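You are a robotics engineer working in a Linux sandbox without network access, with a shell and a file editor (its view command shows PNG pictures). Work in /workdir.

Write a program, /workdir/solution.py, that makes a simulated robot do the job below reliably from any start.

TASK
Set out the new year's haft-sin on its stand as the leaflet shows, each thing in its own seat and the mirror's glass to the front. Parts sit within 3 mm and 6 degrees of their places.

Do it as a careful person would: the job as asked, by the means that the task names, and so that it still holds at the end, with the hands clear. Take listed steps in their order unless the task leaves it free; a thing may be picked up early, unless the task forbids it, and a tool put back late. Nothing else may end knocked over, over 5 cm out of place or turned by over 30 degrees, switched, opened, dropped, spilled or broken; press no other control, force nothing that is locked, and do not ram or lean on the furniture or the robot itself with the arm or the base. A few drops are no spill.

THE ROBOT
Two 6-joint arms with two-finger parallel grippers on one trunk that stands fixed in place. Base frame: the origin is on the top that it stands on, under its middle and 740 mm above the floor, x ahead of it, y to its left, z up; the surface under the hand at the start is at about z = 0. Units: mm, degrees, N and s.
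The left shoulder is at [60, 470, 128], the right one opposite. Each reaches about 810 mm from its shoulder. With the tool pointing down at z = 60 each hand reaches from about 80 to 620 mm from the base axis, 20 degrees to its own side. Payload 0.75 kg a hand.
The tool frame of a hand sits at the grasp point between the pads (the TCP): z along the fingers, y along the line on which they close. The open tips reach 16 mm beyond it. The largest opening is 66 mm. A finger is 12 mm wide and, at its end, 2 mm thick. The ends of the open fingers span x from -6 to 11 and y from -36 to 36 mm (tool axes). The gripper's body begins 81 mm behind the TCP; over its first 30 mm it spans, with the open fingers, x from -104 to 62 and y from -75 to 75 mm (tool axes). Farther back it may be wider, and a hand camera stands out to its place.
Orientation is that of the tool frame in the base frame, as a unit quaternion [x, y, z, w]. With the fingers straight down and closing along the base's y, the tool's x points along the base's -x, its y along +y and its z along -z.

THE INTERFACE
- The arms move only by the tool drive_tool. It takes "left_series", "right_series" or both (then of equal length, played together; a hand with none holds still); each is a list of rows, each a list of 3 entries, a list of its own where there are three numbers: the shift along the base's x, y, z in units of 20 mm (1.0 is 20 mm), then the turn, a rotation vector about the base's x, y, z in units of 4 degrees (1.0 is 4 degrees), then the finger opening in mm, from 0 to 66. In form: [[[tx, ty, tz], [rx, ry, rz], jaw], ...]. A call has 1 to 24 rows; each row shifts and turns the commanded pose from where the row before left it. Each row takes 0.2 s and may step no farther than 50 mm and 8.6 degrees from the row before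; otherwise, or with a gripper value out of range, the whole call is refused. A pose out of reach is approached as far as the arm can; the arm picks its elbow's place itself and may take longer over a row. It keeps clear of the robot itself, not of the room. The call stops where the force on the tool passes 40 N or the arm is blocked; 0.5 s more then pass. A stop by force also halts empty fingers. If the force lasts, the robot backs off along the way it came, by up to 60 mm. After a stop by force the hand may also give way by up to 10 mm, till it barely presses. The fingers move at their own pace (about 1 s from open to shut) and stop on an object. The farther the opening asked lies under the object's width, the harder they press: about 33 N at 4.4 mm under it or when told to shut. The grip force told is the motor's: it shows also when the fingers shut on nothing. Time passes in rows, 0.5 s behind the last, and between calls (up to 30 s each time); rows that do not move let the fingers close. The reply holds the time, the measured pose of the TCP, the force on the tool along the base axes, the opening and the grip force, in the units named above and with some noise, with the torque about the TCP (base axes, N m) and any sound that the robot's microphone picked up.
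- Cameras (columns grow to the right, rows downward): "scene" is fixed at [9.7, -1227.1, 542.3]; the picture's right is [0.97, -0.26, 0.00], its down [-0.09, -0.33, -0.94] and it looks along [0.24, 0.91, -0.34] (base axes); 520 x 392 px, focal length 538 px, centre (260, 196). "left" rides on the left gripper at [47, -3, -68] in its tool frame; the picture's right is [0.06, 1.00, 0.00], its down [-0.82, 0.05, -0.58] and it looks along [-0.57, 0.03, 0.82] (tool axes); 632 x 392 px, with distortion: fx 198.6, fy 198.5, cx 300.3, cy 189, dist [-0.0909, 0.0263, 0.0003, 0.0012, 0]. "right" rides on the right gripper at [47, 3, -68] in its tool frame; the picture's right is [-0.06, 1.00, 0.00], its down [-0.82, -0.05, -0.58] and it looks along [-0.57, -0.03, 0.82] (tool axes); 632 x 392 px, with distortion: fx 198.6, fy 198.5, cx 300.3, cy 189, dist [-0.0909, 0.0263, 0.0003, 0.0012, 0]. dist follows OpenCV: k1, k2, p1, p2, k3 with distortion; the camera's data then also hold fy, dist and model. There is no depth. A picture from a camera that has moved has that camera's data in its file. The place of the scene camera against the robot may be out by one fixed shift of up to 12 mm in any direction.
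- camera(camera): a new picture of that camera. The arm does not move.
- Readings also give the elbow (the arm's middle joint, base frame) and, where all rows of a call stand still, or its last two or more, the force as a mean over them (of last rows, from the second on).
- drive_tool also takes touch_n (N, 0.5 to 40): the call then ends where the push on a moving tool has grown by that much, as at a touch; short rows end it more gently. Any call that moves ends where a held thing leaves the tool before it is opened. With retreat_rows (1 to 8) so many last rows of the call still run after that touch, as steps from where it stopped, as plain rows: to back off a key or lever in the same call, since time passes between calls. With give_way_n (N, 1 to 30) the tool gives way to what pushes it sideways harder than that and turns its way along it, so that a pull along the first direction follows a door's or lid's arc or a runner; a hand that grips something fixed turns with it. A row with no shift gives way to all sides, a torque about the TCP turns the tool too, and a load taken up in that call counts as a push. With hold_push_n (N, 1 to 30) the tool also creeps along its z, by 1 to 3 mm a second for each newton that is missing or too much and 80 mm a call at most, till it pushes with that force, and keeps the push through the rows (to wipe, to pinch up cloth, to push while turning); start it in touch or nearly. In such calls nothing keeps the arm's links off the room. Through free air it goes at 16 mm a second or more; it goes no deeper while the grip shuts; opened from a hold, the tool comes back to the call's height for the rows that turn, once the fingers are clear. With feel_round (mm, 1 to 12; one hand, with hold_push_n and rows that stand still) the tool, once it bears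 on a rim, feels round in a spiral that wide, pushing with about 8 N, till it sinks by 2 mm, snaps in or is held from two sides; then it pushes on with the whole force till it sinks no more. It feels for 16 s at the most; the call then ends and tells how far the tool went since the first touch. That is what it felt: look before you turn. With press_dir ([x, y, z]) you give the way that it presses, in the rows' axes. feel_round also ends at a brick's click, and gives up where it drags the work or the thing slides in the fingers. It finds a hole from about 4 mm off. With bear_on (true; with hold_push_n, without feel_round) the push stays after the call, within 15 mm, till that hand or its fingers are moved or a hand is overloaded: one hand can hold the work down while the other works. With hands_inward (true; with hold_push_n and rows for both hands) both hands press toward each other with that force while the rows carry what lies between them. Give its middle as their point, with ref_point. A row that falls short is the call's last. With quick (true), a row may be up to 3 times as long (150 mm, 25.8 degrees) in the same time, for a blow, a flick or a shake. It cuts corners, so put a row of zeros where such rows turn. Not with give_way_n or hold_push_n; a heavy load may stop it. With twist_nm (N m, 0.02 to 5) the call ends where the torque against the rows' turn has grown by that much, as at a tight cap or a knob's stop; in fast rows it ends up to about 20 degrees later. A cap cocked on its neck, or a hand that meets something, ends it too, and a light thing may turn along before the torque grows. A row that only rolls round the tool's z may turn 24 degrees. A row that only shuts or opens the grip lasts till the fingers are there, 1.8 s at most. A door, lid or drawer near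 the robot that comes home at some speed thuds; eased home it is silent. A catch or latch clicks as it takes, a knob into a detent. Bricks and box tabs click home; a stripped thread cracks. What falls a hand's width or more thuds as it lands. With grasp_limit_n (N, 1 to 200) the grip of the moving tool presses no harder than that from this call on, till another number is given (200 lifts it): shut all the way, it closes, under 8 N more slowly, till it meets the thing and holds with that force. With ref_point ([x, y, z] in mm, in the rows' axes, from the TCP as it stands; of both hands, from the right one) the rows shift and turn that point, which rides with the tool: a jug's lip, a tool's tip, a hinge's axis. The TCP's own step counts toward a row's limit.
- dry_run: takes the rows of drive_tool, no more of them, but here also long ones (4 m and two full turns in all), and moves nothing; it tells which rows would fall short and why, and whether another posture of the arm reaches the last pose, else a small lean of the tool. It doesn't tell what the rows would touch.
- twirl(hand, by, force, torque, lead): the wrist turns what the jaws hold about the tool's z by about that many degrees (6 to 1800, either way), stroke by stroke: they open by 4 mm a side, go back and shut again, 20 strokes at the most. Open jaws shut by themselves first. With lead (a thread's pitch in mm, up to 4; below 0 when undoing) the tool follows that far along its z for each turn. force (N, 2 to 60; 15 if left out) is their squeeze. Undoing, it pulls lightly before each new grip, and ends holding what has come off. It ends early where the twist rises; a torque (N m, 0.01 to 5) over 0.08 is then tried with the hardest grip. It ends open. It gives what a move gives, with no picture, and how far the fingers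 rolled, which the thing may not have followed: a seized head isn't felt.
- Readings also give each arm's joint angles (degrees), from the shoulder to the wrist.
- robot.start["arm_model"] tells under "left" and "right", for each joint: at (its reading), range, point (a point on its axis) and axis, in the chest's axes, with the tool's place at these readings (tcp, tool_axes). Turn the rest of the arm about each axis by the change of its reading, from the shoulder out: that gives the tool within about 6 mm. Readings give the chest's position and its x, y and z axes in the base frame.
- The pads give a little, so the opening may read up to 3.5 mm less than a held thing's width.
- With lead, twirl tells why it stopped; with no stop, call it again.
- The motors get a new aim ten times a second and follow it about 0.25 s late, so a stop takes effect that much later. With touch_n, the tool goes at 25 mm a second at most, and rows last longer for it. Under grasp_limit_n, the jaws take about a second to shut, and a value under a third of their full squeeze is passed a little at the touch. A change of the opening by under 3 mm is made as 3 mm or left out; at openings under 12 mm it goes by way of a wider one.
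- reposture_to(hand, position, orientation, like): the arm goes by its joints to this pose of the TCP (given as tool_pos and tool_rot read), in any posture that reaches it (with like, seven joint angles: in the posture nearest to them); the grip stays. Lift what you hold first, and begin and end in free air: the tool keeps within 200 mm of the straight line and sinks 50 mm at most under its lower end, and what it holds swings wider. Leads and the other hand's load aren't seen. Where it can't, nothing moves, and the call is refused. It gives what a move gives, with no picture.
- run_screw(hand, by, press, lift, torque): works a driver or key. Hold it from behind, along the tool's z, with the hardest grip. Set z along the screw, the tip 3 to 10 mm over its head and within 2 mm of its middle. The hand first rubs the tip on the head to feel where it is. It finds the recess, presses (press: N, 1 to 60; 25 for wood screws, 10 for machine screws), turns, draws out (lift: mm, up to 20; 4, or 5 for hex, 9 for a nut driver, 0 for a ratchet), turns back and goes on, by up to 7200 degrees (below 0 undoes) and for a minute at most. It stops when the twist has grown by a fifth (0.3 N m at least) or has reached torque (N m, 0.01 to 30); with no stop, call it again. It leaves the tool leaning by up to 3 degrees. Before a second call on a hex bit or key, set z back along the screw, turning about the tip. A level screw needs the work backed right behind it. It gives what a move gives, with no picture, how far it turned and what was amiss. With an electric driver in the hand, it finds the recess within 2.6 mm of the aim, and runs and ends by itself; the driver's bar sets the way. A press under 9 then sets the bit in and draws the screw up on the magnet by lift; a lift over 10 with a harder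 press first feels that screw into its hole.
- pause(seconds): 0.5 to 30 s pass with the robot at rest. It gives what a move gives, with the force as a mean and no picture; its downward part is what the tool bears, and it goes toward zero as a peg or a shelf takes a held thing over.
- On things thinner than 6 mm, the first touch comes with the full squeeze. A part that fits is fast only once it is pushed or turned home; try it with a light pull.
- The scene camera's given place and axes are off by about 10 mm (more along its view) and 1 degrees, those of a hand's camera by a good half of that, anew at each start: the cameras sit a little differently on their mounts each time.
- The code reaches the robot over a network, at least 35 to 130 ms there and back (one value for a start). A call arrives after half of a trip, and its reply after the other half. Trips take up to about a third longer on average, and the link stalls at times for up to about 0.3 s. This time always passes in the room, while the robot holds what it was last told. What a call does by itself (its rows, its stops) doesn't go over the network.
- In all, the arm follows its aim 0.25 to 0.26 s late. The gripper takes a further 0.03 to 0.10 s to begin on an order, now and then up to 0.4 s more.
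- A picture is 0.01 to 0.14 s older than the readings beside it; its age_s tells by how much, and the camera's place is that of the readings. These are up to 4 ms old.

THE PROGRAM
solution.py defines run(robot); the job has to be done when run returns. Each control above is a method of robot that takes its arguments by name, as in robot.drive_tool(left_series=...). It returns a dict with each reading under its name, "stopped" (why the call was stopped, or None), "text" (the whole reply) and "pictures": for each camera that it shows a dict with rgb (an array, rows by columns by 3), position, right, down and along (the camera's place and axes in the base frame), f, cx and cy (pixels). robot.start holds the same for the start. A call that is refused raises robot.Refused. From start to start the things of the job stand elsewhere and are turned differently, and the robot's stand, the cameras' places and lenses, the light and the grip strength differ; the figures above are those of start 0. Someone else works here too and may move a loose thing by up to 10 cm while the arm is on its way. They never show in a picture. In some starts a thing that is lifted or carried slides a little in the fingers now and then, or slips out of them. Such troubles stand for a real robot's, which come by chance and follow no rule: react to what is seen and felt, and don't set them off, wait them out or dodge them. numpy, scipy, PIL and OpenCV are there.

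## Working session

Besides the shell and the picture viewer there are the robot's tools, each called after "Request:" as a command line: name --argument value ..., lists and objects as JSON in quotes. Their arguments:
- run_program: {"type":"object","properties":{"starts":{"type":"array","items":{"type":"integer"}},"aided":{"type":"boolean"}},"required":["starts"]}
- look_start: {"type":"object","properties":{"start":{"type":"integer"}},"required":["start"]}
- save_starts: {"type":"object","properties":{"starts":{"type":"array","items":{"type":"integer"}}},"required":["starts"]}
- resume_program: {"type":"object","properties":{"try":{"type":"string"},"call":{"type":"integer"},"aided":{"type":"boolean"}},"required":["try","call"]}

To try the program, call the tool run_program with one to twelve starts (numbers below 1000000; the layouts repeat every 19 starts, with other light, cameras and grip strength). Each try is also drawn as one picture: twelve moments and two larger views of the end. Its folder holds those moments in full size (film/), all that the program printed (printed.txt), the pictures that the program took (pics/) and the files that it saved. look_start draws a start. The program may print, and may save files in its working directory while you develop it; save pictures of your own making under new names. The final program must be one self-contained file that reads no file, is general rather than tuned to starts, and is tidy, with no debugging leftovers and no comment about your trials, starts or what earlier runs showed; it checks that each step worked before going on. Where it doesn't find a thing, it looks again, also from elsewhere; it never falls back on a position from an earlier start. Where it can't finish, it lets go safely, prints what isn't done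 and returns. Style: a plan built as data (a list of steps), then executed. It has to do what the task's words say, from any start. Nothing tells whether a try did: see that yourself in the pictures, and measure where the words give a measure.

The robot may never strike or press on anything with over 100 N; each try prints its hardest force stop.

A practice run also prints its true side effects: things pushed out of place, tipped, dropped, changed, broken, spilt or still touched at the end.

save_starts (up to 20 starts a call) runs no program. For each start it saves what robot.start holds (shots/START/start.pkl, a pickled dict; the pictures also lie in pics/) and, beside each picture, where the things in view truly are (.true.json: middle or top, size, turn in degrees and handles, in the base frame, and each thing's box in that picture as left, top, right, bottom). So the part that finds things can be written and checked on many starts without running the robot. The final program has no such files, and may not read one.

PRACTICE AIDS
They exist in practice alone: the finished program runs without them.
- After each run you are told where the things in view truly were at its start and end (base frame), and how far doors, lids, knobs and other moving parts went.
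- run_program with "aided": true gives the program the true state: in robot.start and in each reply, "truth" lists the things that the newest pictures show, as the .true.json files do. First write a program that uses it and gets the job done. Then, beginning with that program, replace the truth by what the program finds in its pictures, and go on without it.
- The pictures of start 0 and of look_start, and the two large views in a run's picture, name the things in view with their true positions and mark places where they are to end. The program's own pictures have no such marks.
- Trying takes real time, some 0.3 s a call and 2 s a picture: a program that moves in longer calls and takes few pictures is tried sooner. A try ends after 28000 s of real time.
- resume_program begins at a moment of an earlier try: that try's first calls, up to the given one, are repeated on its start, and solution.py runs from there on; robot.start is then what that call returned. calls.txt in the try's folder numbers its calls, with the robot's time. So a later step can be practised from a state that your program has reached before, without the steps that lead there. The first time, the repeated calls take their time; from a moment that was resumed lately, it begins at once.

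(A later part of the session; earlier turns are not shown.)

```bash
cd /workdir; cat src/h_hand.py
```

```text
# ------------------------------------------------------------------ handling

class Moved(Trouble):
    """A thing isn't where the hand went to take it."""


@dataclass
class Seat:
    """Where a thing is to stand."""
    pose: np.ndarray
    depth: float = 0    # how far its foot is then under a rim
    snug: bool = False  # whether that rim fits the foot closely
    base: Thing = None  # the thing that it stands in

    @property
    def hidden(self):
        """Up to what height the seat hides a thing, and through how wide a mouth that part shows."""
        return self.depth + 2, 23 if self.base and not self.snug else 0

    @property
    def play(self):
        """How far off its place a thing may be let go, where the seat doesn't guide it."""
        return 1.6 if self.depth else 8


DIP = 4  # how much lower than usual the fingertips go by a rim, for a thing that is down in a bowl
LEANS = np.arange(-20, 56, 5)
TOPPLED_LEANS = np.r_[-140:-20:10, 30:141:10]
SPINS = frame(rotation=turn(Z, np.arange(0, 360, 10)))


def grips(kind, seat):
    """The ways to take a thing from a seat, as its poses in the tool's axes, and what each costs."""
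    toppled = Thing(kind, seat.pose).toppled
    leans = TOPPLED_LEANS if toppled else LEANS
    shorts = range(0, 13, 3) if toppled and kind.goes_in else [0]  # by how much the fingers stop short, over a rim
    ways = list(itertools.product([0] if kind.round else [90, -90], leans, [kind.hold], shorts))
    ways += [(0, lean, hold, 0) for lean in leans for hold in kind.holds if 60 <= abs(lean) <= 120]
    heading, lean, hold, short = np.array(ways).T
    tools = frame(np.outer(hold, Z), pointing(heading, lean)) @ frame(-PINCH - np.outer(short, Z))
    rise = drop_for(inverse(tools), seat)
    grip = inverse(shifted(tools, np.outer(rise, Z)))
    cost = (lean / 18) ** 2 * (not toppled) + (kind.hold - hold) / 10 + rise + 2 * short
    return grip, np.where(fouls(kind, grip), np.inf, cost)


def fouls(kind, grip):
    """For each grip, whether a wider part of the thing comes between the fingers."""
    x, y, z = np.moveaxis(carry(grip, kind.points), -1, 0)
    tip, root = np.array(FINGERTIP)
    _, x0, x1, inner, _ = np.moveaxis(tip + (root - tip) * ((z - tip[0]) / (root[0] - tip[0]))[..., None], -1, 0)
    return ((z < tip[0] + 1) & (x > x0 - 1) & (x < x1 + 1) & (abs(y) > kind.width / 2 + inner + 1)).any(-1)


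def drop_for(grip, seat):
    """How far above its seat a thing is let go, so that the fingertips stay over the rim."""
    z, x0, x1, _, _ = FINGERTIP[0]
    tips = carry(inverse(grip), [(x0, 0, z), (x1, 0, z)])
    return (seat.depth + 3 - tips[..., 2].min(-1)).clip(0)


def upright(pose, pivot=ORIGIN):
    return nudged(pose, np.r_[ORIGIN, to_rotvec(righting(pose[:3, 2]))], pivot)


def settled(thing):
    """A thing's pose, upright unless it was seen to lean clearly."""
    leaning = angle_between(thing.pose[:3, 2], Z) > 5
    return thing.pose if leaning else upright(thing.pose, Z * thing.kind.hold)


def turned_like(seat, pose, kind):
    """The seat's pose for a thing, with a round one keeping the way that it is turned."""
    if not kind.round:
        return seat
    return frame(seat[:3, 3], righting(pose[:3, 2], seat[:3, 2]) @ pose[:3, :3])


def hover(thing, tool):
    """How far above a pose that grips a thing the open hand is clear of it."""
    return thing.heights.max() - carry(tool, PINCH)[2] + 32


def backed(tool, rise):
    """Tool poses raised by some height, but square to the line on which the fingers close."""
    closing = tool[..., :3, 1]
    way = Z - closing[..., 2:] * closing
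    return shifted(tool, way * rise / way[..., 2:].clip(0.5))


def stances(arm, kind, pose, grip, obstacles, closing=ORIGIN):
    """For each grip, the best tool pose that holds a thing at a pose, closing along a line maybe, and its cost."""
    tools = pose[..., None, :, :] @ (SPINS if kind.round else SPINS[:1]) @ inverse(grip)[:, None]
    roll = abs(tools[..., 2, 1])
    cost = np.maximum(strain(arm, tools), strain(arm, backed(tools, 45)) - 2)
    aligned = abs(tools[..., :3, 1] @ closing) >= 0.97 * length(closing)
    cost += np.where((roll < 0.7) & aligned, (roll / 0.3) ** 2, np.inf)
    near = cost < 25
    if near.any():
        balls = body_balls(arm, arm.joints_for(tools[near]), min(kind.width + 12, OPEN), loaded=False)
        gap = gaps(*balls, obstacles)
        cost[near] += np.where(gap.min(0) > 1, (((14 - gap) / 5).clip(0) ** 2).sum(0), np.inf)
    cost[~near] = np.inf
    return tools[np.arange(len(grip)), cost.argmin(1)], cost.min(1)


class Handler(Workplace):
    """Picks things up and puts them down, going by the hands' cameras."""

    def __init__(self, robot):
        super().__init__(robot)
        self.lost = []

    def whereabouts(self, thing):
        """The seat that a thing is now in; that may be down in another thing."""
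        for other in self.things:
            if length((thing.middle - other.middle)[:2]) < 12 and thing.heights.min() > other.place[2] + 5:
                depth = 0 if thing.toppled else other.heights.max() - DIP - thing.place[2]
                return Seat(settled(thing), depth, base=other)
        return Seat(settled(thing))

    def stances_at(self, arm, thing, seat, grip):
        poses, there = shifted(seat.pose, np.outer(drop_for(grip, seat), Z)), Thing(thing.kind, seat.pose)
        floor = min(TRAY_TOP, there.heights.min() - 1.5)
        if seat.base and there.toppled:
            floor = seat.base.heights.max() - DIP
        return stances(arm, thing.kind, poses, grip, self.clutter(thing, seat.base, floor=floor))

    def stance(self, arm, thing, seat, grip):
        tools, cost = self.stances_at(arm, thing, seat, grip[None])
        note('  stance',cost,arm.joints_for(tools[0])) #D
        if np.isinf(cost[0]):
            raise NoWay(f"the {arm.side} hand has no room for the {thing.kind.name}")
        return tools[0]

    def look_by_stand(self, arm):
        """Takes a picture, and corrects the arm's pose by where it shows the stand."""
        arm.correction = np.eye(4)
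        view = arm.look()
        looks = [self.unhidden(view)]
        moved = ranked(looks, STAND, self.stand, nudged(self.stand, lattice([9, 9, 0, 0, 0, 3], 1.5)), 1.4)[0]
        fit = best_of(fit_edges(looks, STAND, guess, [3, 3, 3, 0.5, 0.5, 0.5], reaches)
                      for guess, reaches in ((self.stand, (5, 4, 3, 2, 2)), (moved, (3, 3, 2, 2))))
        note('  drift',fit.share,fit.hits,offset(fit.pose,self.stand)) #D
        if fit.share > 0.5:
            arm.correction = self.stand @ inverse(fit.pose)
        return arm.locate(view)

    def watch(self, view, thing, search, edge_on=False):
        """Measures a loose thing anew; it is a Trouble if it isn't there."""
        kind, looks = thing.kind, [self.unhidden(view, thing)]
        if thing.toppled and search > 5:
            self.spot(thing, [view], 25)
        tilt = 4 if thing.toppled else 0.3
        if edge_on:
            fit = measure(looks, kind, settled(thing), [8, 0.05, 0.05, 0.01, 0.3, 1], [search, 0, 0, 0, 0, 1.5])
        else:
            fit = measure(looks, kind, settled(thing), [8, 8, 2, tilt, tilt, 4], [search, search, 3, 0, 0, 0])
            fit = surest(fit, measure(looks, kind, fit.pose, [4] * 6, [1.5, 1.5, 0, 5, 5, 0]))
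        if thing.toppled or edge_on:
            colours = area_score(looks, kind, fit.pose)
        else:
            colours = resemblance(looks, kind.signs, fit.pose[None])[0]
        note('  watch',kind.name,fit.share,fit.hits,colours,offset(fit.pose,thing.pose,Z*kind.hold),fit.pose[:3,3],truth(kind,fit.pose)) #D
        there = fit.hits >= 20 and fit.share > (0.4 if colours > 0.3 else 0.65)
        if not there or fit.share < 0.72 and kind.round:
            if self.spot(thing, [view], 100):
                there &= length(offset(thing.pose, fit.pose, Z * kind.hold)[:2]) < 5
                there &= angle_between(thing.pose[:3, 2], fit.pose[:3, 2]) < 20
            elif not there:
                self.lost.append(thing)
        if not there:
            raise Moved(f"the {kind.name} isn't where it was")
        thing.pose = fit.pose

    def watch_neighbours(self, view, thing):
        """Finds the things round one that have been moved since they were seen."""
        for other in self.things:
            if other is not thing and length(other.place - thing.place) < 160 and not self.on_stand(other.place):
                look = self.unhidden(view, other)
                if clearness(*look, other.middle) > 0.002 and resemblance([look], other.kind.signs, other.pose[None]) < 0.1:
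                    note('  neighbour',other.kind.name,other.place,truth(other.kind,other.pose)) #D
                    self.spot(other, [view])

    def watch_load(self, arm, views, hidden=(-np.inf,)):
        """Measures how a thing lies in the hand, where it may have slid; a flat one takes a second camera."""
        thing, kind, tool = arm.load, arm.load.kind, arm.tool
        thing.pose = tool @ arm.grip
        if not kind.round and len(views) == 1:
            return
        looks = [(copy.copy(view), self.unhidden(view, thing)[1]) for view in views]
        for view, _ in looks:
            view.pose = inverse(tool) @ view.pose
        fit = measure(looks, kind, arm.first_grip, [1.5, 0.7, 1.5, 0.6, 0.8, 0.6], [3, 0, 3, 0, 0, 0], hidden)
        slid = measure(looks, kind, arm.grip, [6, 1, 6, 4, 8, 2], [8, 0, 8, 5, 12, 0], hidden)
        note('  load',fit.share,fit.hits,'%.0f/%.0f'%(fit.merit,slid.merit),offset(surest(fit,slid).pose,arm.grip,Z*kind.hold),carry(surest(fit,slid).pose,Z*kind.hold),truth(kind,tool@fit.pose)) #D
        if surest(fit, slid) is slid and slid.share > 0.6:
            fit, arm.first_grip = slid, slid.pose
        if fit.share > 0.3:
            arm.grip, thing.pose = fit.pose, tool @ fit.pose
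        elif hidden[0] < 0:
            raise Trouble(f"the {kind.name} can't be made out in the {arm.side} hand")

    def face(self, arm, target):
        """Brings an empty hand to where it sees a point from the front; tells whether it got there."""
        arm.jaw = OPEN
        poses, cost = viewpoints(arm, target, (160, 190, 220, 260), self.obstacles(arm), ahead=26, room=28)
        sight = target - carry(poses, arm.mount[:3, 3])
        distance = length(sight, axis=1)
        cost += 12 * length(sight / distance[:, None] - (0.8, 0, -0.6), axis=1) + distance / 40
        for pose in poses[np.argsort(cost)[:3]]:
            with suppress(NoWay):
                self.travel(arm, pose)
                return True
        return False

    def pick(self, arm, thing, grip):
        kind, arm.correction = thing.kind, np.eye(4)
        if not kind.round and self.face(arm, thing.middle):
            self.watch(arm.look(), thing, 10)
        here = self.whereabouts(thing)
        arm.jaw = min(kind.width + (5 if here.base and kind.goes_in else 13 if thing.toppled else 22), OPEN)
        tool = self.stance(arm, thing, here, grip)
        self.travel(arm, backed(tool, hover(thing, tool)))
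        for rise, search in ((hover(thing, tool) - 18, 10), (0, 3)):
            view = arm.look()
            self.watch(view, thing, search, edge_on=not kind.round)
            if rise:
                self.watch_neighbours(view, thing)
                self.stance(arm, thing, self.whereabouts(thing), grip)
            tool = turned_like(settled(thing), tool @ grip, kind) @ inverse(grip)
            if length(offset(tool, arm.tool)[3:]) > 16:
                raise Moved(f"the {kind.name} lies otherwise than it seemed")
            for _ in range(3):
                arm.glide(backed(tool, rise))
                miss = offset(backed(tool, rise), arm.tool, PINCH)
                note('  glide',miss) #D
                if length(miss[:2]) < 1.6 and abs(miss[2]) < 1.8 + rise / 6:
                    break
        if thing.home is None or kind.stands and not self.on_stand(thing.place):
            thing.home = settled(thing)
        arm.set_jaw(0, grasp_limit_n=kind.squeeze)
        note('  shut',arm.opening,Rec.last[arm.side+'_finger_force']) #D
        if not -9 < arm.opening - kind.width < 4:
            self.lost.append(thing)
            raise Trouble(f"the {kind.name} wasn't gripped")
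        arm.load, arm.grip, arm.clamped = thing, inverse(arm.tool) @ thing.pose, arm.opening
        arm.grip[1, 3] -= carry(arm.grip, Z * kind.hold)[1]
        arm.first_grip = arm.grip
        arm.glide(shifted(arm.tool, Z * 38), pace=6)
        self.watch_load(arm, [arm.look()])

    def sight(self, arm, watchers, seat, hidden=(-np.inf,)):
        """Measures the load and its seat in the same pictures; returns the pose that the load is to have."""
        by_stand = self.on_stand(seat.pose[:3, 3])
        views = [self.look_by_stand(each) if by_stand else each.look() for each in watchers]
        self.watch_load(arm, views, hidden)
        goal, base = seat.pose, seat.base
        if base:
            looks = [self.unhidden(view, base) for view in views]
            fit = measure(looks, base.kind, base.pose, [1, 1, 0.3, 0.2, 0.2, 1], [0] * 6, [SEAT_DEPTH])
            note('  base',fit.share,fit.hits,offset(fit.pose,base.pose)) #D
            goal = upright(fit.pose @ inverse(base.pose) @ goal)
        return turned_like(goal, arm.load.pose, arm.load.kind)

    def aim(self, arm, watchers, seat):
        """Brings the load's foot just above its seat; returns the height that it is to come down to."""
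        for rounds in range(3):
            goal = shifted(self.sight(arm, watchers, seat), Z * drop_for(arm.grip, seat))
            entry, foot = shifted(goal, Z * (seat.depth - 2) * seat.snug), arm.grip[:3, 3]
            miss = entry[:2, 3] - arm.landing(arm.joints, foot, entry[2, 3])
            note('  aim',miss,'up',arm.load.place[2]-entry[2,3],'tilt',angle_between(arm.load.pose[:3,2],goal[:3,2]),'drop',drop_for(arm.grip,seat)) #D
            if rounds and length(miss) < 0.3 * seat.play + 0.2 * rounds:
                break
            arm.line_up(entry @ inverse(arm.grip), foot, 9, 0.3 * seat.play)
        return goal[2, 3]

    def press_home(self, arm, watchers, seat, bottom):
        """Lowers the load till it is stopped; tells whether it is then down in its seat."""
        foot, drop, rim = arm.grip[:3, 3], drop_for(arm.grip, seat), bottom + seat.depth
        caught = seat.snug and arm.lower(foot, rim - 6.5) > rim - 3
        if not caught:
            height = arm.lower(foot, bottom if drop else bottom - 3)
            if height > bottom + 1.2:
                height = arm.lower(foot, bottom if drop else height - 5)
            caught = seat.snug and height > bottom + 3.5
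        if caught:
            note('  caught',arm.load.place[2]-bottom) #D
            arm.feel_round()
        height = arm.load.place[2]
        miss = carry(inverse(self.sight(arm, watchers, seat, seat.hidden)), arm.load.place) - Z * drop
        note('  down',height-bottom,'seen',miss,'tilt',angle_between(arm.load.pose[:3,2],Z)) #D
        return miss[2] < (3.5 if seat.depth else 8) and length(miss[:2]) < (5 if seat.snug else seat.play)

    def put(self, arm, seat):
        """Sets the load into a seat and lets go; returns the arms whose cameras are on it."""
        thing, kind = arm.load, arm.load.kind
        above = seat.depth + 24 - drop_for(arm.grip, seat)
        self.travel(arm, shifted(self.stance(arm, thing, seat, arm.grip), Z * above))
        watchers = [arm]
        if not kind.round and self.face(self.other(arm), seat.pose[:3, 3] + Z * 60):
            watchers.append(self.other(arm))
        for _ in range(4):
            bottom = self.aim(arm, watchers, seat)
            if self.press_home(arm, watchers, seat, bottom):
                break
            arm.glide(shifted(arm.tool, Z * (bottom + seat.depth * seat.snug + 12 - thing.place[2])), free=False)
            arm.anchor()
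        else:
            raise Trouble(f"the {kind.name} doesn't go into its seat")
        self.let_go(arm, thing)
        thing.pose = turned_like(seat.pose, thing.pose, kind)
        return watchers

    def shove(self, arm, thing, seat):
        """Centres a thing that stands loosely in its seat, by a pinch about the seat's middle; tells whether it did."""
        kind, here = thing.kind, self.whereabouts(thing)
        if seat.snug or not seat.base or here.base is not seat.base or angle_between(thing.pose[:3, 2], Z) > 5:
            return False
        grip, price = grips(kind, seat)
        miss = (thing.place - seat.pose[:3, 3]) * (1, 1, 0)
        tools, cost = stances(arm, kind, seat.pose, grip, self.clutter(thing, seat.base), miss)
        note('  shove',miss,(cost+price).min(),truth(kind,thing.pose)) #D
        if np.isinf(cost + price).all():
            return False
        tool, arm.jaw = tools[(cost + price).argmin()], kind.width + 12
        self.travel(arm, backed(tool, hover(thing, tool)))
        self.watch(self.look_by_stand(arm), thing, 10)
        arm.line_up(tool, PINCH, 9, 0.4)
        self.look_by_stand(arm)
        arm.line_up(tool, PINCH, 9, 0.4)
        arm.lower(PINCH, carry(tool, PINCH)[2])
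        arm.set_jaw(0, grasp_limit_n=4)
        note('  pinched',arm.opening,offset(arm.tool,tool,PINCH),Rec.last[arm.side+'_finger_force']) #D
        self.let_go(arm, thing)
        return True

    def let_go(self, arm, thing):
        """Takes the pressure off, opens the fingers and lifts the hand clear."""
        arm.load = None
        arm.steer(arm.joints, still=1)
        if thing.kind.goes_in:  # opened wide at once, the fingertips might catch in the bowl
            arm.set_jaw(arm.opening + 4)
            arm.glide(backed(arm.tool, 8))
        arm.set_jaw(thing.kind.width + 10)
        arm.glide(backed(arm.tool, hover(thing, arm.tool)))

    def unload(self, arm):
        """Lowers the load till it touches something, and lets go."""
        with suppress(Trouble):
            arm.send([shifted(arm.command, -Z * (arm.load.heights.min() + 6))], touch_n=8)
        self.let_go(arm, arm.load)

    def sits(self, views, thing, seat):
        """Whether these views show a thing in its seat."""
        kind, looks = thing.kind, [self.unhidden(view, thing) for view in views]
        guess = turned_like(seat.pose, thing.pose, kind)
        fit = measure(looks, kind, guess, [1, 1, 0.7, 0.7, 0.7, 3], [1.5, 1.5, 0, 0, 0, 0], seat.hidden)
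        free = measure(looks, kind, guess, [5, 5, 5, 8, 8, 3], [3, 3, 5, 5, 5, 0], seat.hidden)
        note('  check',fit.share,fit.hits,'%.0f/%.0f'%(fit.merit,free.merit),offset(fit.pose,guess,Z*kind.height/2),offset(free.pose,guess,Z*kind.height/2),truth(kind,fit.pose)) #D
        fit = surest(fit, free)
        miss = offset(fit.pose, turned_like(seat.pose, fit.pose, kind), Z * kind.height / 2)
        if fit.share < 0.4 or fit.hits < 12:
            return False
        thing.pose = fit.pose
        return length(miss[:2]) < (2.7 if seat.snug else 2) and abs(miss[2]) < 3.2 and length(miss[3:]) < 4.5

    def check(self, watchers, thing, seat):
        """Whether a thing sits in its seat; in doubt, it is looked at from other places too."""
        views = [self.look_by_stand(arm) for arm in watchers]
        if views and self.sits(views, thing, seat):
            return True
        for arm in itertools.islice(self.visit(seat.pose[:3, 3] + Z * thing.kind.height / 2, (130, 160, 200), 2), 2):
            views.append(self.look_by_stand(arm))
            if self.sits(views, thing, seat):
                return True
        return False
```

```bash
cd /workdir; cat src/i_job.py src/g_work.py
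```

```text
# ------------------------------------------------------------------- the job

@dataclass(eq=False)
class Step:
    """One thing to set out, on the stand or in what an earlier step has set there."""
    name: str
    kind: Kind
    place: tuple      # of its foot
    depth: float      # how far that is under the seat's rim
    snug: bool = True
    base: str = None


def in_board(name, kind, x, y):
    return Step(name, kind, (x, y, BOARD_TOP - SEAT_DEPTH), SEAT_DEPTH)


PLAN = [
    Step("left candlestick", STICK, (BACK_ROW, STICK_Y, STEP_TOP - SEAT_DEPTH), SEAT_DEPTH),
    Step("right candlestick", STICK, (BACK_ROW, -STICK_Y, STEP_TOP - SEAT_DEPTH), SEAT_DEPTH),
    Step("left candle", CANDLE, (0, 0, 51.5), 15, base="left candlestick"),
    Step("right candle", CANDLE, (0, 0, 51.5), 15, base="right candlestick"),
    Step("mirror", MIRROR, (BACK_ROW, 0, STEP_TOP - 13.5), 13.5),
    in_board("oleaster bowl", OLEASTER_BOWL, MIDDLE_ROW, -76),
    in_board("sprout bowl", SPROUT_BOWL, MIDDLE_ROW, 0),
    in_board("pudding bowl", PUDDING_BOWL, MIDDLE_ROW, 76),
    Step("blue egg", BLUE_EGG, (0, -CUP_Y, 29), 10.5, snug=False),
    Step("red egg", RED_EGG, (0, CUP_Y, 29), 10.5, snug=False),
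    in_board("purple bowl", PURPLE_BOWL, FRONT_ROW, -114),
    in_board("coin bowl", COIN_BOWL, FRONT_ROW, -38),
    in_board("yellow bowl", YELLOW_BOWL, FRONT_ROW, 38),
    in_board("sumac bowl", SUMAC_BOWL, FRONT_ROW, 114),
    Step("garlic", GARLIC, (0, 0, 11.5), 22.7, snug=False, base="purple bowl"),
    Step("apple", APPLE, (0, 0, 11.5), 22.7, snug=False, base="yellow bowl"),
]
STEPS = {step.name: step for step in PLAN}

ROUNDS = 3                        # through the plan, while something is left to do
TURNS = 3                         # for a step in a round, as its thing may have to make room for another
ATTEMPTS = 9                      # to move one thing, each with a new grip
RELAY = ((70, 180), (-130, 131))  # where one arm may set a thing down for the other
RELAY_COST = 7.0


class Job(Handler):
    """Works through the plan, and gets over what goes wrong."""

    def __init__(self, robot):
        super().__init__(robot)
        self.done = {}     # the things that sit in their seats, by the names of the steps
        self.shunned = []  # (thing, arm, grip) that came to nothing

    def seat(self, step):
        """A step's seat; a loose one is midway between where the plan and its base have it."""
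        base = self.done.get(step.base)
        pose = (self.seat(STEPS[step.base]).pose if step.base else self.stand) @ frame(step.place)
        if base:
            pose = shifted(pose, (carry(base.pose, step.place) - pose[:3, 3]) * (1 if step.snug else 0.5))
        return Seat(pose, step.depth, step.snug, base)

    def thing_for(self, step):
        """The nearest thing of a step's kind that isn't set out yet."""
        if step.kind in self.missing():
            self.search_table()
        loose = [t for t in self.things if t.kind is step.kind and t not in self.done.values()]
        place = self.seat(step).pose[:3, 3]
        return min(loose, key=lambda thing: length(thing.place - place), default=None)

    def free_spots(self, thing, room, count):
        """The roomiest places between the arms, with at least some room round them."""
        places = grid(*RELAY, 22)
        spare = clearance(places[:, None] + Z * 10, room, self.clutter(thing)[1:])
        order = np.argsort(abs(places[:, 1]) / 10 - spare.clip(0, 40))
        return places[order[spare[order] > 6][:count]]

    def stops(self, thing):
        """Where a thing can be stood for a while."""
        if thing.kind.stands:
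            return [Seat(frame(place)) for place in self.free_spots(thing, thing.kind.radius, 5)]
        return [Seat(thing.home, 15, True)] if thing.home is not None and thing.home[2, 2] > 0.99 else []

    def beds(self, thing, tilt):
        """Ways to lay a thing down on its side."""
        kind = thing.kind
        return [Seat(shifted(kind.resting(turn(Z, heading) @ turn(Y, tilt)), place))
                for place in self.free_spots(thing, max(kind.radius, kind.height / 2), 1)
                for heading in range(0, 360, 45)]

    def choose(self, thing, seat, direct):
        """(arm, grip, where to) for the best way to bring a thing to, or toward, its seat; or None."""
        here = self.whereabouts(thing)

        def costs(where, start=here):
            grip, price = grips(thing.kind, start)
            return np.array([self.stances_at(arm, thing, where, grip)[1] + price / 2 for arm in self.arms])

        def cheapest(start, ends):
            return min((costs(start, start) + costs(end, start)).min() for end in ends)

        take, stops, grip = costs(here), self.stops(thing), grips(thing.kind, here)[0]
        for failed, arm, held in self.shunned:
            take[self.arms.index(arm)] += 5 * (failed is thing) * (length(offset(grip, held)[:, 3:], axis=1) < 12)
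        ways = [(take + costs(seat), seat)] if direct and not (thing.toppled and thing.kind.stands) else []
        if all(cost.min() > RELAY_COST for cost, _ in ways) and (thing.toppled or thing.kind.stands):
            ways += [(take + costs(stop) + RELAY_COST + cheapest(stop, [seat]), stop) for stop in stops]
        if all(cost.min() > 3 * RELAY_COST for cost, _ in ways) and thing.toppled:
            ends = stops[:2] if thing.kind.stands else stops + [seat]
            ways += [(take + costs(bed) + 3 * RELAY_COST + cheapest(bed, ends), bed)
                     for bed in self.beds(thing, min(angle_between(thing.pose[:3, 2], Z), 92)) if ends]
        cost, target = min(ways, key=lambda way: way[0].min(), default=(np.array(np.inf), None))
        if np.isinf(cost.min()):
            return None
        side, number = np.unravel_index(cost.argmin(), cost.shape)
        note('choose',thing.kind.name,self.arms[side].side,cost.min(),'direct',target is seat,'lean',angle_between(grip[number][:3,2],-Z),target.pose[:3,3],target.pose[:3,2]) #D
        return self.arms[side], grip[number], target

    def move(self, thing, arm, grip, target):
        """Moves a thing with one grip; returns the arms whose cameras are then on it."""
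        try:
            self.park(self.other(arm))
            if self.shove(arm, thing, target):
                return [arm]
            self.pick(arm, thing, grip)
            return self.put(arm, target)
        except Trouble as trouble:
            if not isinstance(trouble, Moved) and not arm.slipped:
                self.shunned.append((thing, arm, grip))
            raise

    def set_back(self, arm):
        """Sets the load down where it came from, or wherever else it can."""
        thing = arm.load
        homes = [Seat(thing.home)] if thing.kind.stands and thing.home[2, 2] > 0.99 else []
        for seat in homes + self.stops(thing) + self.beds(thing, 90):
            try:
                self.put(arm, seat)
                return
            except NoWay:
                continue
            except Trouble:
                if not arm.load or arm.slipped or length((thing.middle - seat.pose[:3, 3])[:2]) > 50:
                    raise
                self.lost.append(thing)
                self.unload(arm)
                return
        raise Trouble(f"there is no place to set the {thing.kind.name} down")

    def recover(self):
        """Frees both hands after a Trouble, and looks for what has been lost."""
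        for arm in self.arms:
            if arm.slipped:
                self.lost.append(arm.load)
                arm.load = None
            if not arm.load and arm.jaw == 0:
                arm.set_jaw(arm.opening + 12)
            if clearance(*body_balls(arm, arm.joints[None], arm.opening), self.obstacles(arm)) < 12:
                with suppress(Trouble):
                    arm.glide(shifted(arm.tool, Z * 35), pace=6, free=False)
            if arm.load:
                self.set_back(arm)
        while self.lost:
            self.find_again(self.lost.pop())

    def make_room(self, thing, seat):
        """Takes a neighbour of a thing to a free spot, a loose one if that will do; tells whether one has gone."""
        def helps(others):
            trial = copy.copy(self)
            trial.things = [t for t in self.things if t not in others]
            return bool(trial.choose(thing, seat, direct=True))

        def bother(other):
            return length(other.middle - thing.middle) + 40 * (other in done.values()) - 100 * helps([other])

        done = self.done
        fixed = [thing, seat.base] + [self.seat(STEPS[name]).base for name in done]
        near = [t for t in self.things if t.kind.stands and t not in fixed and length(t.middle - thing.middle) < 110]
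        for other in sorted(near, key=bother) if helps(near) else []:
            place, self.done = other.middle, {name: t for name, t in done.items() if t is not other}
            self.perform(next(step for step in PLAN[::-1] if step.kind is other.kind), direct=False)
            if length(other.middle - place) > 10:
                return True
        self.done = done
        return False

    def fell_home(self, step):
        """Whether a step's thing, lost over its seat and seen nowhere else, has fallen into that seat."""
        seat = self.seat(step)
        for thing in self.vanished:
            near = length((thing.place - seat.pose[:3, 3])[:2]) < 60
            if thing.kind is step.kind and near and self.check([], thing, seat):
                self.vanished.remove(thing)
                self.things.append(thing)
                self.done[step.name] = thing
                return True
        return False

    def perform(self, step, direct=True):
        """Brings a step's thing to its seat, or else only to a free spot."""
        note('STEP',step.name,direct) #D
        troubled = doubted = False
        for _ in range(ATTEMPTS):
            try:
                if troubled:
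                    self.recover()
                    if self.fell_home(step):
                        return
                troubled, thing, seat = False, self.thing_for(step), self.seat(step)
                way = thing and self.choose(thing, seat, direct)
                if thing and not way and not doubted:
                    doubted = True
                    self.find_again(thing, (130, 160, 200))
                    continue
                if thing and not way and direct and self.make_room(thing, seat):
                    continue
                if not way:
                    note('TROUBLE','no way' if thing else 'not found') #D
                    print(f"{step.name}: " + ("neither hand has room for it" if thing else "it isn't to be seen"))
                    return
                watchers = self.move(thing, *way)
                if way[-1] is seat:
                    if not self.check(watchers, thing, seat):
                        raise Trouble(f"the {thing.kind.name} doesn't sit right")
                    self.done[step.name] = thing
                if step.name in self.done or not direct:
                    return
            except Trouble as trouble:
                note('TROUBLE',trouble) #D
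                print(f"{step.name}: {trouble}")
                troubled = True
        with suppress(Trouble):
            self.recover()

    def behind_stand(self, step):
        """Whether the candles and the mirror, once set out, would bar the way to a step's thing."""
        places = [carry(inverse(self.stand), t.place) for t in self.things if t.kind is step.kind]
        return step.kind.stands and step.kind is not STICK and any(x > 108 and abs(y) < 190 for x, y, _ in places)

    def review(self):
        """Looks at all that is set out once more, and strikes off what doesn't sit."""
        note('STEP','review') #D
        views = [self.look_by_stand(arm) for arm in self.visit(carry(self.stand, Z * 40), (220, 260), 2)]
        for name, thing in list(self.done.items()):
            seat, pose = self.seat(STEPS[name]), thing.pose
            if not self.sits(views, thing, seat):
                thing.pose = pose
                if not self.check([], thing, seat):
                    note('STRUCK',name) #D
                    del self.done[name]

    def is_due(self, step):
        return step.name not in self.done and step.base in (None, *self.done)

    def work(self):
        self.survey()
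        for step in filter(self.behind_stand, PLAN):
            self.perform(step, direct=False)
        for _ in range(ROUNDS):
            turns = dict.fromkeys(PLAN, TURNS)
            while step := next((step for step in PLAN if turns[step] and self.is_due(step)), None):
                self.perform(step)
                turns[step] = turns[step] - 1 if step.name in self.done else 0
                if any(arm.load for arm in self.arms):
                    raise Trouble("a hand can't be freed")
            self.review()
            if len(self.done) == len(PLAN):
                return

    def finish(self):
        """Lets go of what is still held, as low as can be, and takes the hands away."""
        for arm in self.arms:
            with suppress(Trouble):
                if arm.load:
                    self.unload(arm)
        for arm in self.arms * 2:
            with suppress(Trouble):
                self.park(arm)


def run(robot):
    job = Job(robot)
    try:
        job.work()
    except (Trouble, robot.Refused) as trouble:
        print(f"Giving up: {trouble}")
    job.finish()
    left = [step.name for step in PLAN if step.name not in job.done]
    print("Not done: " + ", ".join(left) if left else "The haft-sin is set out.")


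# ------------------------------------------------------------- the workplace

# Where the left hand looks the table over from: x, y, heading and lean; the right one mirrors it.
SURVEY = [(330, 400, 0, -5), (200, 330, -20, -20), (170, 200, -30, -15), (260, 130, 0, -10),
          (360, 110, -10, 5), (430, 150, 10, 10), (440, 330, -20, 8), (420, 470, 10, 5),
          (300, 480, 30, -5)]
OTHER_TOURS = [(20, 45), (-35, -30)]  # the shifts of that round when it has to be made again
TABLE = ((20, 570), (-610, 610))
# What stays behind where some things stood: half depth, half width, top and corner radius.
HOLDERS = {CANDLE: (0, 0, 23, 14), MIRROR: (17, 37, 23), RED_EGG: (0, 0, 12, 18), BLUE_EGG: (0, 0, 12, 18)}


class Workplace:
    """The two arms, and what they have seen of the table."""

    def __init__(self, robot):
        self.arms = [Arm(robot, side) for side in ("left", "right")]
        self.stand, self.things, self.holders, self.surveyed = level_pose(336, 0, 0), [], [], False
        self.vanished = []  # things that are somewhere round where they were last known
        Rec.job=self #D

    def other(self, arm):
        return self.arms[arm is self.arms[0]]

    def nearest(self, place):
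        """The arms, the one on the side of a place first."""
        return sorted(self.arms, key=lambda arm: length(arm.linkage.shoulder - place))

    def fixtures(self, floor):
        """The stand, its tray, the furniture and the robot's own trunk, as obstacles; the table comes first."""
        stand = self.stand
        found = [slab(stand, 2000, 2000, floor if self.surveyed else 175),
                 slab(stand, 108, 168, BOARD_TOP), slab(stand, 32, 168, STEP_TOP, at=(76, 0)),
                 post((-10, 0, 0), 60, 50), post((-10, 0, 0), 45, 1000)]
        for side in (1, -1):
            found += [slab(stand, 0, 0, 40, 20, at=(0, side * CUP_Y)),
                      slab(stand, 0, TRAY_HALF_Y, TRAY_RIM, 3, at=(TRAY_MIDDLE + side * TRAY_HALF_X, 0)),
                      slab(stand, TRAY_HALF_X, 0, TRAY_RIM, 3, at=(TRAY_MIDDLE, side * TRAY_HALF_Y))]
        found += [slab(np.eye(4), 200, 2000, top, at=(200 + x, 0)) for x, top in ((583, 90), (610, 170), (655, 500))]
        for each in self.arms:
            found += [post(each.linkage.shoulder, 100, 25), post(each.linkage.shoulder, 72, 165)]
        return found + self.holders

    def clutter(self, *without, floor=TRAY_TOP):
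        """The fixtures and all things but some, as obstacles."""
        return self.fixtures(floor) + [s for thing in self.things if thing not in without for s in slabs_of(thing)]

    def obstacles(self, arm):
        """All that an arm has to keep clear of, the other arm included."""
        other = self.other(arm)
        middles, radii = body_balls(other, other.joints, other.jaw)
        unseen = [post(t.middle, 130, STEP_TOP + t.kind.height) for t in self.vanished if t.kind in self.missing()]
        return self.clutter(arm.load) + unseen + [
            post(middle, radius + 8, middle[2] + radius + 8, middle[2] - radius - 8)
            for number, (middle, radius) in enumerate(zip(middles, radii)) if radius > 0 or number % 9 == 0]

    def travel(self, arm, goal):
        arm.anchor()
        route = plan_route(arm, goal, self.obstacles(arm), max(arm.opening, arm.jaw))
        follow(arm, route, 22 if arm.load else 32)
        arm.anchor()

    def aside(self, arm):
        return frame((280, 450 * np.sign(arm.linkage.shoulder[1]), 260), pointing(0, 0))

    def park(self, arm):
        if length(arm.tool[:3, 3] - self.aside(arm)[:3, 3]) > 40:
            self.travel(arm, self.aside(arm))

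    def tour(self, arm, shift=(0, 0)):
        """Pictures of an arm's half of the table."""
        side, views, arm.jaw = np.sign(arm.linkage.shoulder[1]), [], OPEN
        self.park(self.other(arm))
        for x, y, heading, lean in SURVEY:
            self.travel(arm, frame((x + shift[0], side * (y + shift[1]), 255), pointing(side * heading, lean)))
            views.append(arm.look())
        return views

    def visit(self, place, distances, count):
        """Brings one hand after the other to some viewpoints on a place, and yields it at each."""
        for arm in self.nearest(place):
            self.park(self.other(arm))
            arm.jaw = OPEN
            for pose in varied(arm, *viewpoints(arm, place, distances, self.obstacles(arm)), count):
                with suppress(NoWay):
                    self.travel(arm, pose)
                    yield arm

    def study_stand(self, arm):
        """Pictures of an arm's half of the table and of the stand, and the stand's rough pose."""
        views = []
        for shift in [(0, 0)] + OTHER_TOURS:
            views += self.tour(arm, shift)
            if (stand := rough_stand(views)) is not None:
                break
        else:
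            raise Trouble("the stand isn't to be seen")
        poses = varied(arm, *viewpoints(arm, carry(stand, BOARD_TOP * Z), (250, 300), self.obstacles(arm)), 8)
        for pose, jaw in zip(sorted(poses, key=lambda p: arm.joints_for(p)[5]), itertools.cycle((45, 25, OPEN))):
            arm.jaw = jaw
            self.travel(arm, pose)
            views.append(arm.look())
        arm.jaw = OPEN
        return views, stand

    def survey(self):
        """Calibrates both arms on the stand, and finds the things."""
        for arm in self.arms:
            arm.reposture(self.aside(arm))
        views, guesses = {}, {}
        of_stand, of_fingers = {arm: [] for arm in self.arms}, {arm: [] for arm in self.arms}
        for arm in self.arms:
            views[arm], guesses[arm] = self.study_stand(arm)
        self.stand = guesses[self.arms[0]]
        for finger_span, stand_span in ((12, 9), (0, 2)):
            for arm in self.arms:
                of_fingers[arm] = [s for view in views[arm][-6:] if (s := sight_fingers(arm, view, finger_span))]
            calibrate(self.arms, self.stand, of_stand, of_fingers)
            for arm in self.arms:
                located = [arm.locate(view) for view in views[arm]]
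                guess = self.stand if of_stand[arm] else guesses[arm]
                near = [view for view in located if clearness(view, view.unhidden(), guess[:3, 3]) > 0]
                of_stand[arm] = [s for view in near if (s := sight_stand(view, guess, stand_span))]
            self.stand = calibrate(self.arms, self.stand, of_stand, of_fingers)
        note('sightings',[(len(of_stand[a]),len(of_fingers[a])) for a in self.arms]) #D
        if not all(len(of_stand[arm]) > 2 and of_fingers[arm] for arm in self.arms):
            raise Trouble("the arms can't be calibrated")
        self.take_stock([arm.locate(view) for arm in self.arms for view in views[arm]], 0.15)
        self.search_table()
        self.holders = [slab(t.pose, *HOLDERS[t.kind]) for t in self.things if t.kind in HOLDERS]
        self.surveyed = True

    def floor(self, xs, ys):
        """Places on the table, the tray and the stand."""
        places = grid(xs, ys, 4)
        on_step = carry(inverse(self.stand), places)[:, 0] > 44
        places[:, 2] = np.where(self.on_stand(places), np.where(on_step, STEP_TOP, BOARD_TOP), TRAY_TOP / 2)
        return places

    def on_stand(self, places):
        return (abs(carry(inverse(self.stand), places)[..., :2]) < (112, 172)).all(-1)

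    def missing(self):
        """The kinds of things that aren't known, once for each thing."""
        return [kind for kind in KINDS for _ in range(kind.count - sum(t.kind is kind for t in self.things))]

    def take_stock(self, views, least):
        """Takes up the missing things that these views show with at least some merit."""
        places = self.floor(*TABLE)
        looks = [(view, view.unhidden()) for view in views]
        self.things += find_things(looks, self.missing(), places[~self.on_stand(places)], self.things, least)

    def search_table(self):
        """Looks the table over again, from other places, while something is missing."""
        for shift in OTHER_TOURS:
            if self.missing():
                views = [view for arm in self.arms for view in self.tour(arm, shift)]
                self.take_stock(views, 0.3)
                for kind in self.missing():
                    thing = Thing(kind, self.stand)
                    self.things += [thing] * self.spot(thing, views, 700)

    def unhidden(self, view, thing=None, pose=None):
        """A look at a thing (at another pose, maybe) or at the stand: the view, and its uncovered pixels."""
        eye, bodies, distance = view.pose[:3, 3], [], np.inf
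        if thing:
            middle = carry(thing.pose if pose is None else pose, Z * thing.kind.height / 2)
            distance = length(middle - eye)
            if not self.on_stand(middle) and self.on_stand(np.linspace(eye, middle)).any():
                bodies.append((STAND, self.stand))
        bodies += [(t.kind.shape, t.pose) for t in self.things if t is not thing and length(t.middle - eye) < distance]
        bodies += [(finger_shape(arm.opening, part), arm.tool) for arm in self.arms for part in FINGER_PARTS
                   if length(arm.tool - view.tool) > 50]
        return view, view.unhidden(bodies)

    def spot(self, thing, views, span=150):
        """Seeks a thing round where it was, however it lies; tells whether the views show it."""
        kind, others = thing.kind, [t for t in self.things if t is not thing and t.kind not in thing.kind.goes_in]
        looks = [(view, view.unhidden((t.kind.shape, t.pose) for t in others)) for view in views]
        places = self.floor(*[np.clip((at - span, at + span), *ends) for at, ends in zip(thing.middle, TABLE)])
        found = [] if kind.round else [(0, t.pose) for t in find_things(looks, [kind], places, others)]
        for place in likely_places(looks, kind, places, 3 * kind.round):
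            near = [self.unhidden(view, thing, frame(place)) for view, _ in clearest(looks, place + Z * kind.radius, 2)]
            fit = hunt(near, thing, place)
            colours = area_score(near, kind, fit.pose)
            note('  hunt',kind.name,int(fit.merit),fit.share,fit.hits,colours,carry(fit.pose,Z*kind.height/2),fit.pose[:3,2],truth(kind,fit.pose)) #D
            if fit.hits > 20 and fit.share > 0.5 and colours > 0 and all(apart(Thing(kind, fit.pose), t) for t in others):
                found.append((fit.merit, fit.pose))
        thing.pose = max(found, key=lambda each: each[0], default=(0, thing.pose))[1]
        return bool(found)

    def find_again(self, thing, distances=(200, 250)):
        """Looks for a thing from one place after another; it counts as missing till it is seen."""
        self.things.remove(thing)
        self.vanished.append(thing)
        views, place = [], thing.middle * (1, 1, 0) + Z * thing.kind.height / 2
        for arm in self.visit(place, distances, 3):
            views.append(arm.look())
            if len(views) > 1 and self.spot(thing, views):
                self.vanished.remove(thing)
                self.things.append(thing)
                return
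```

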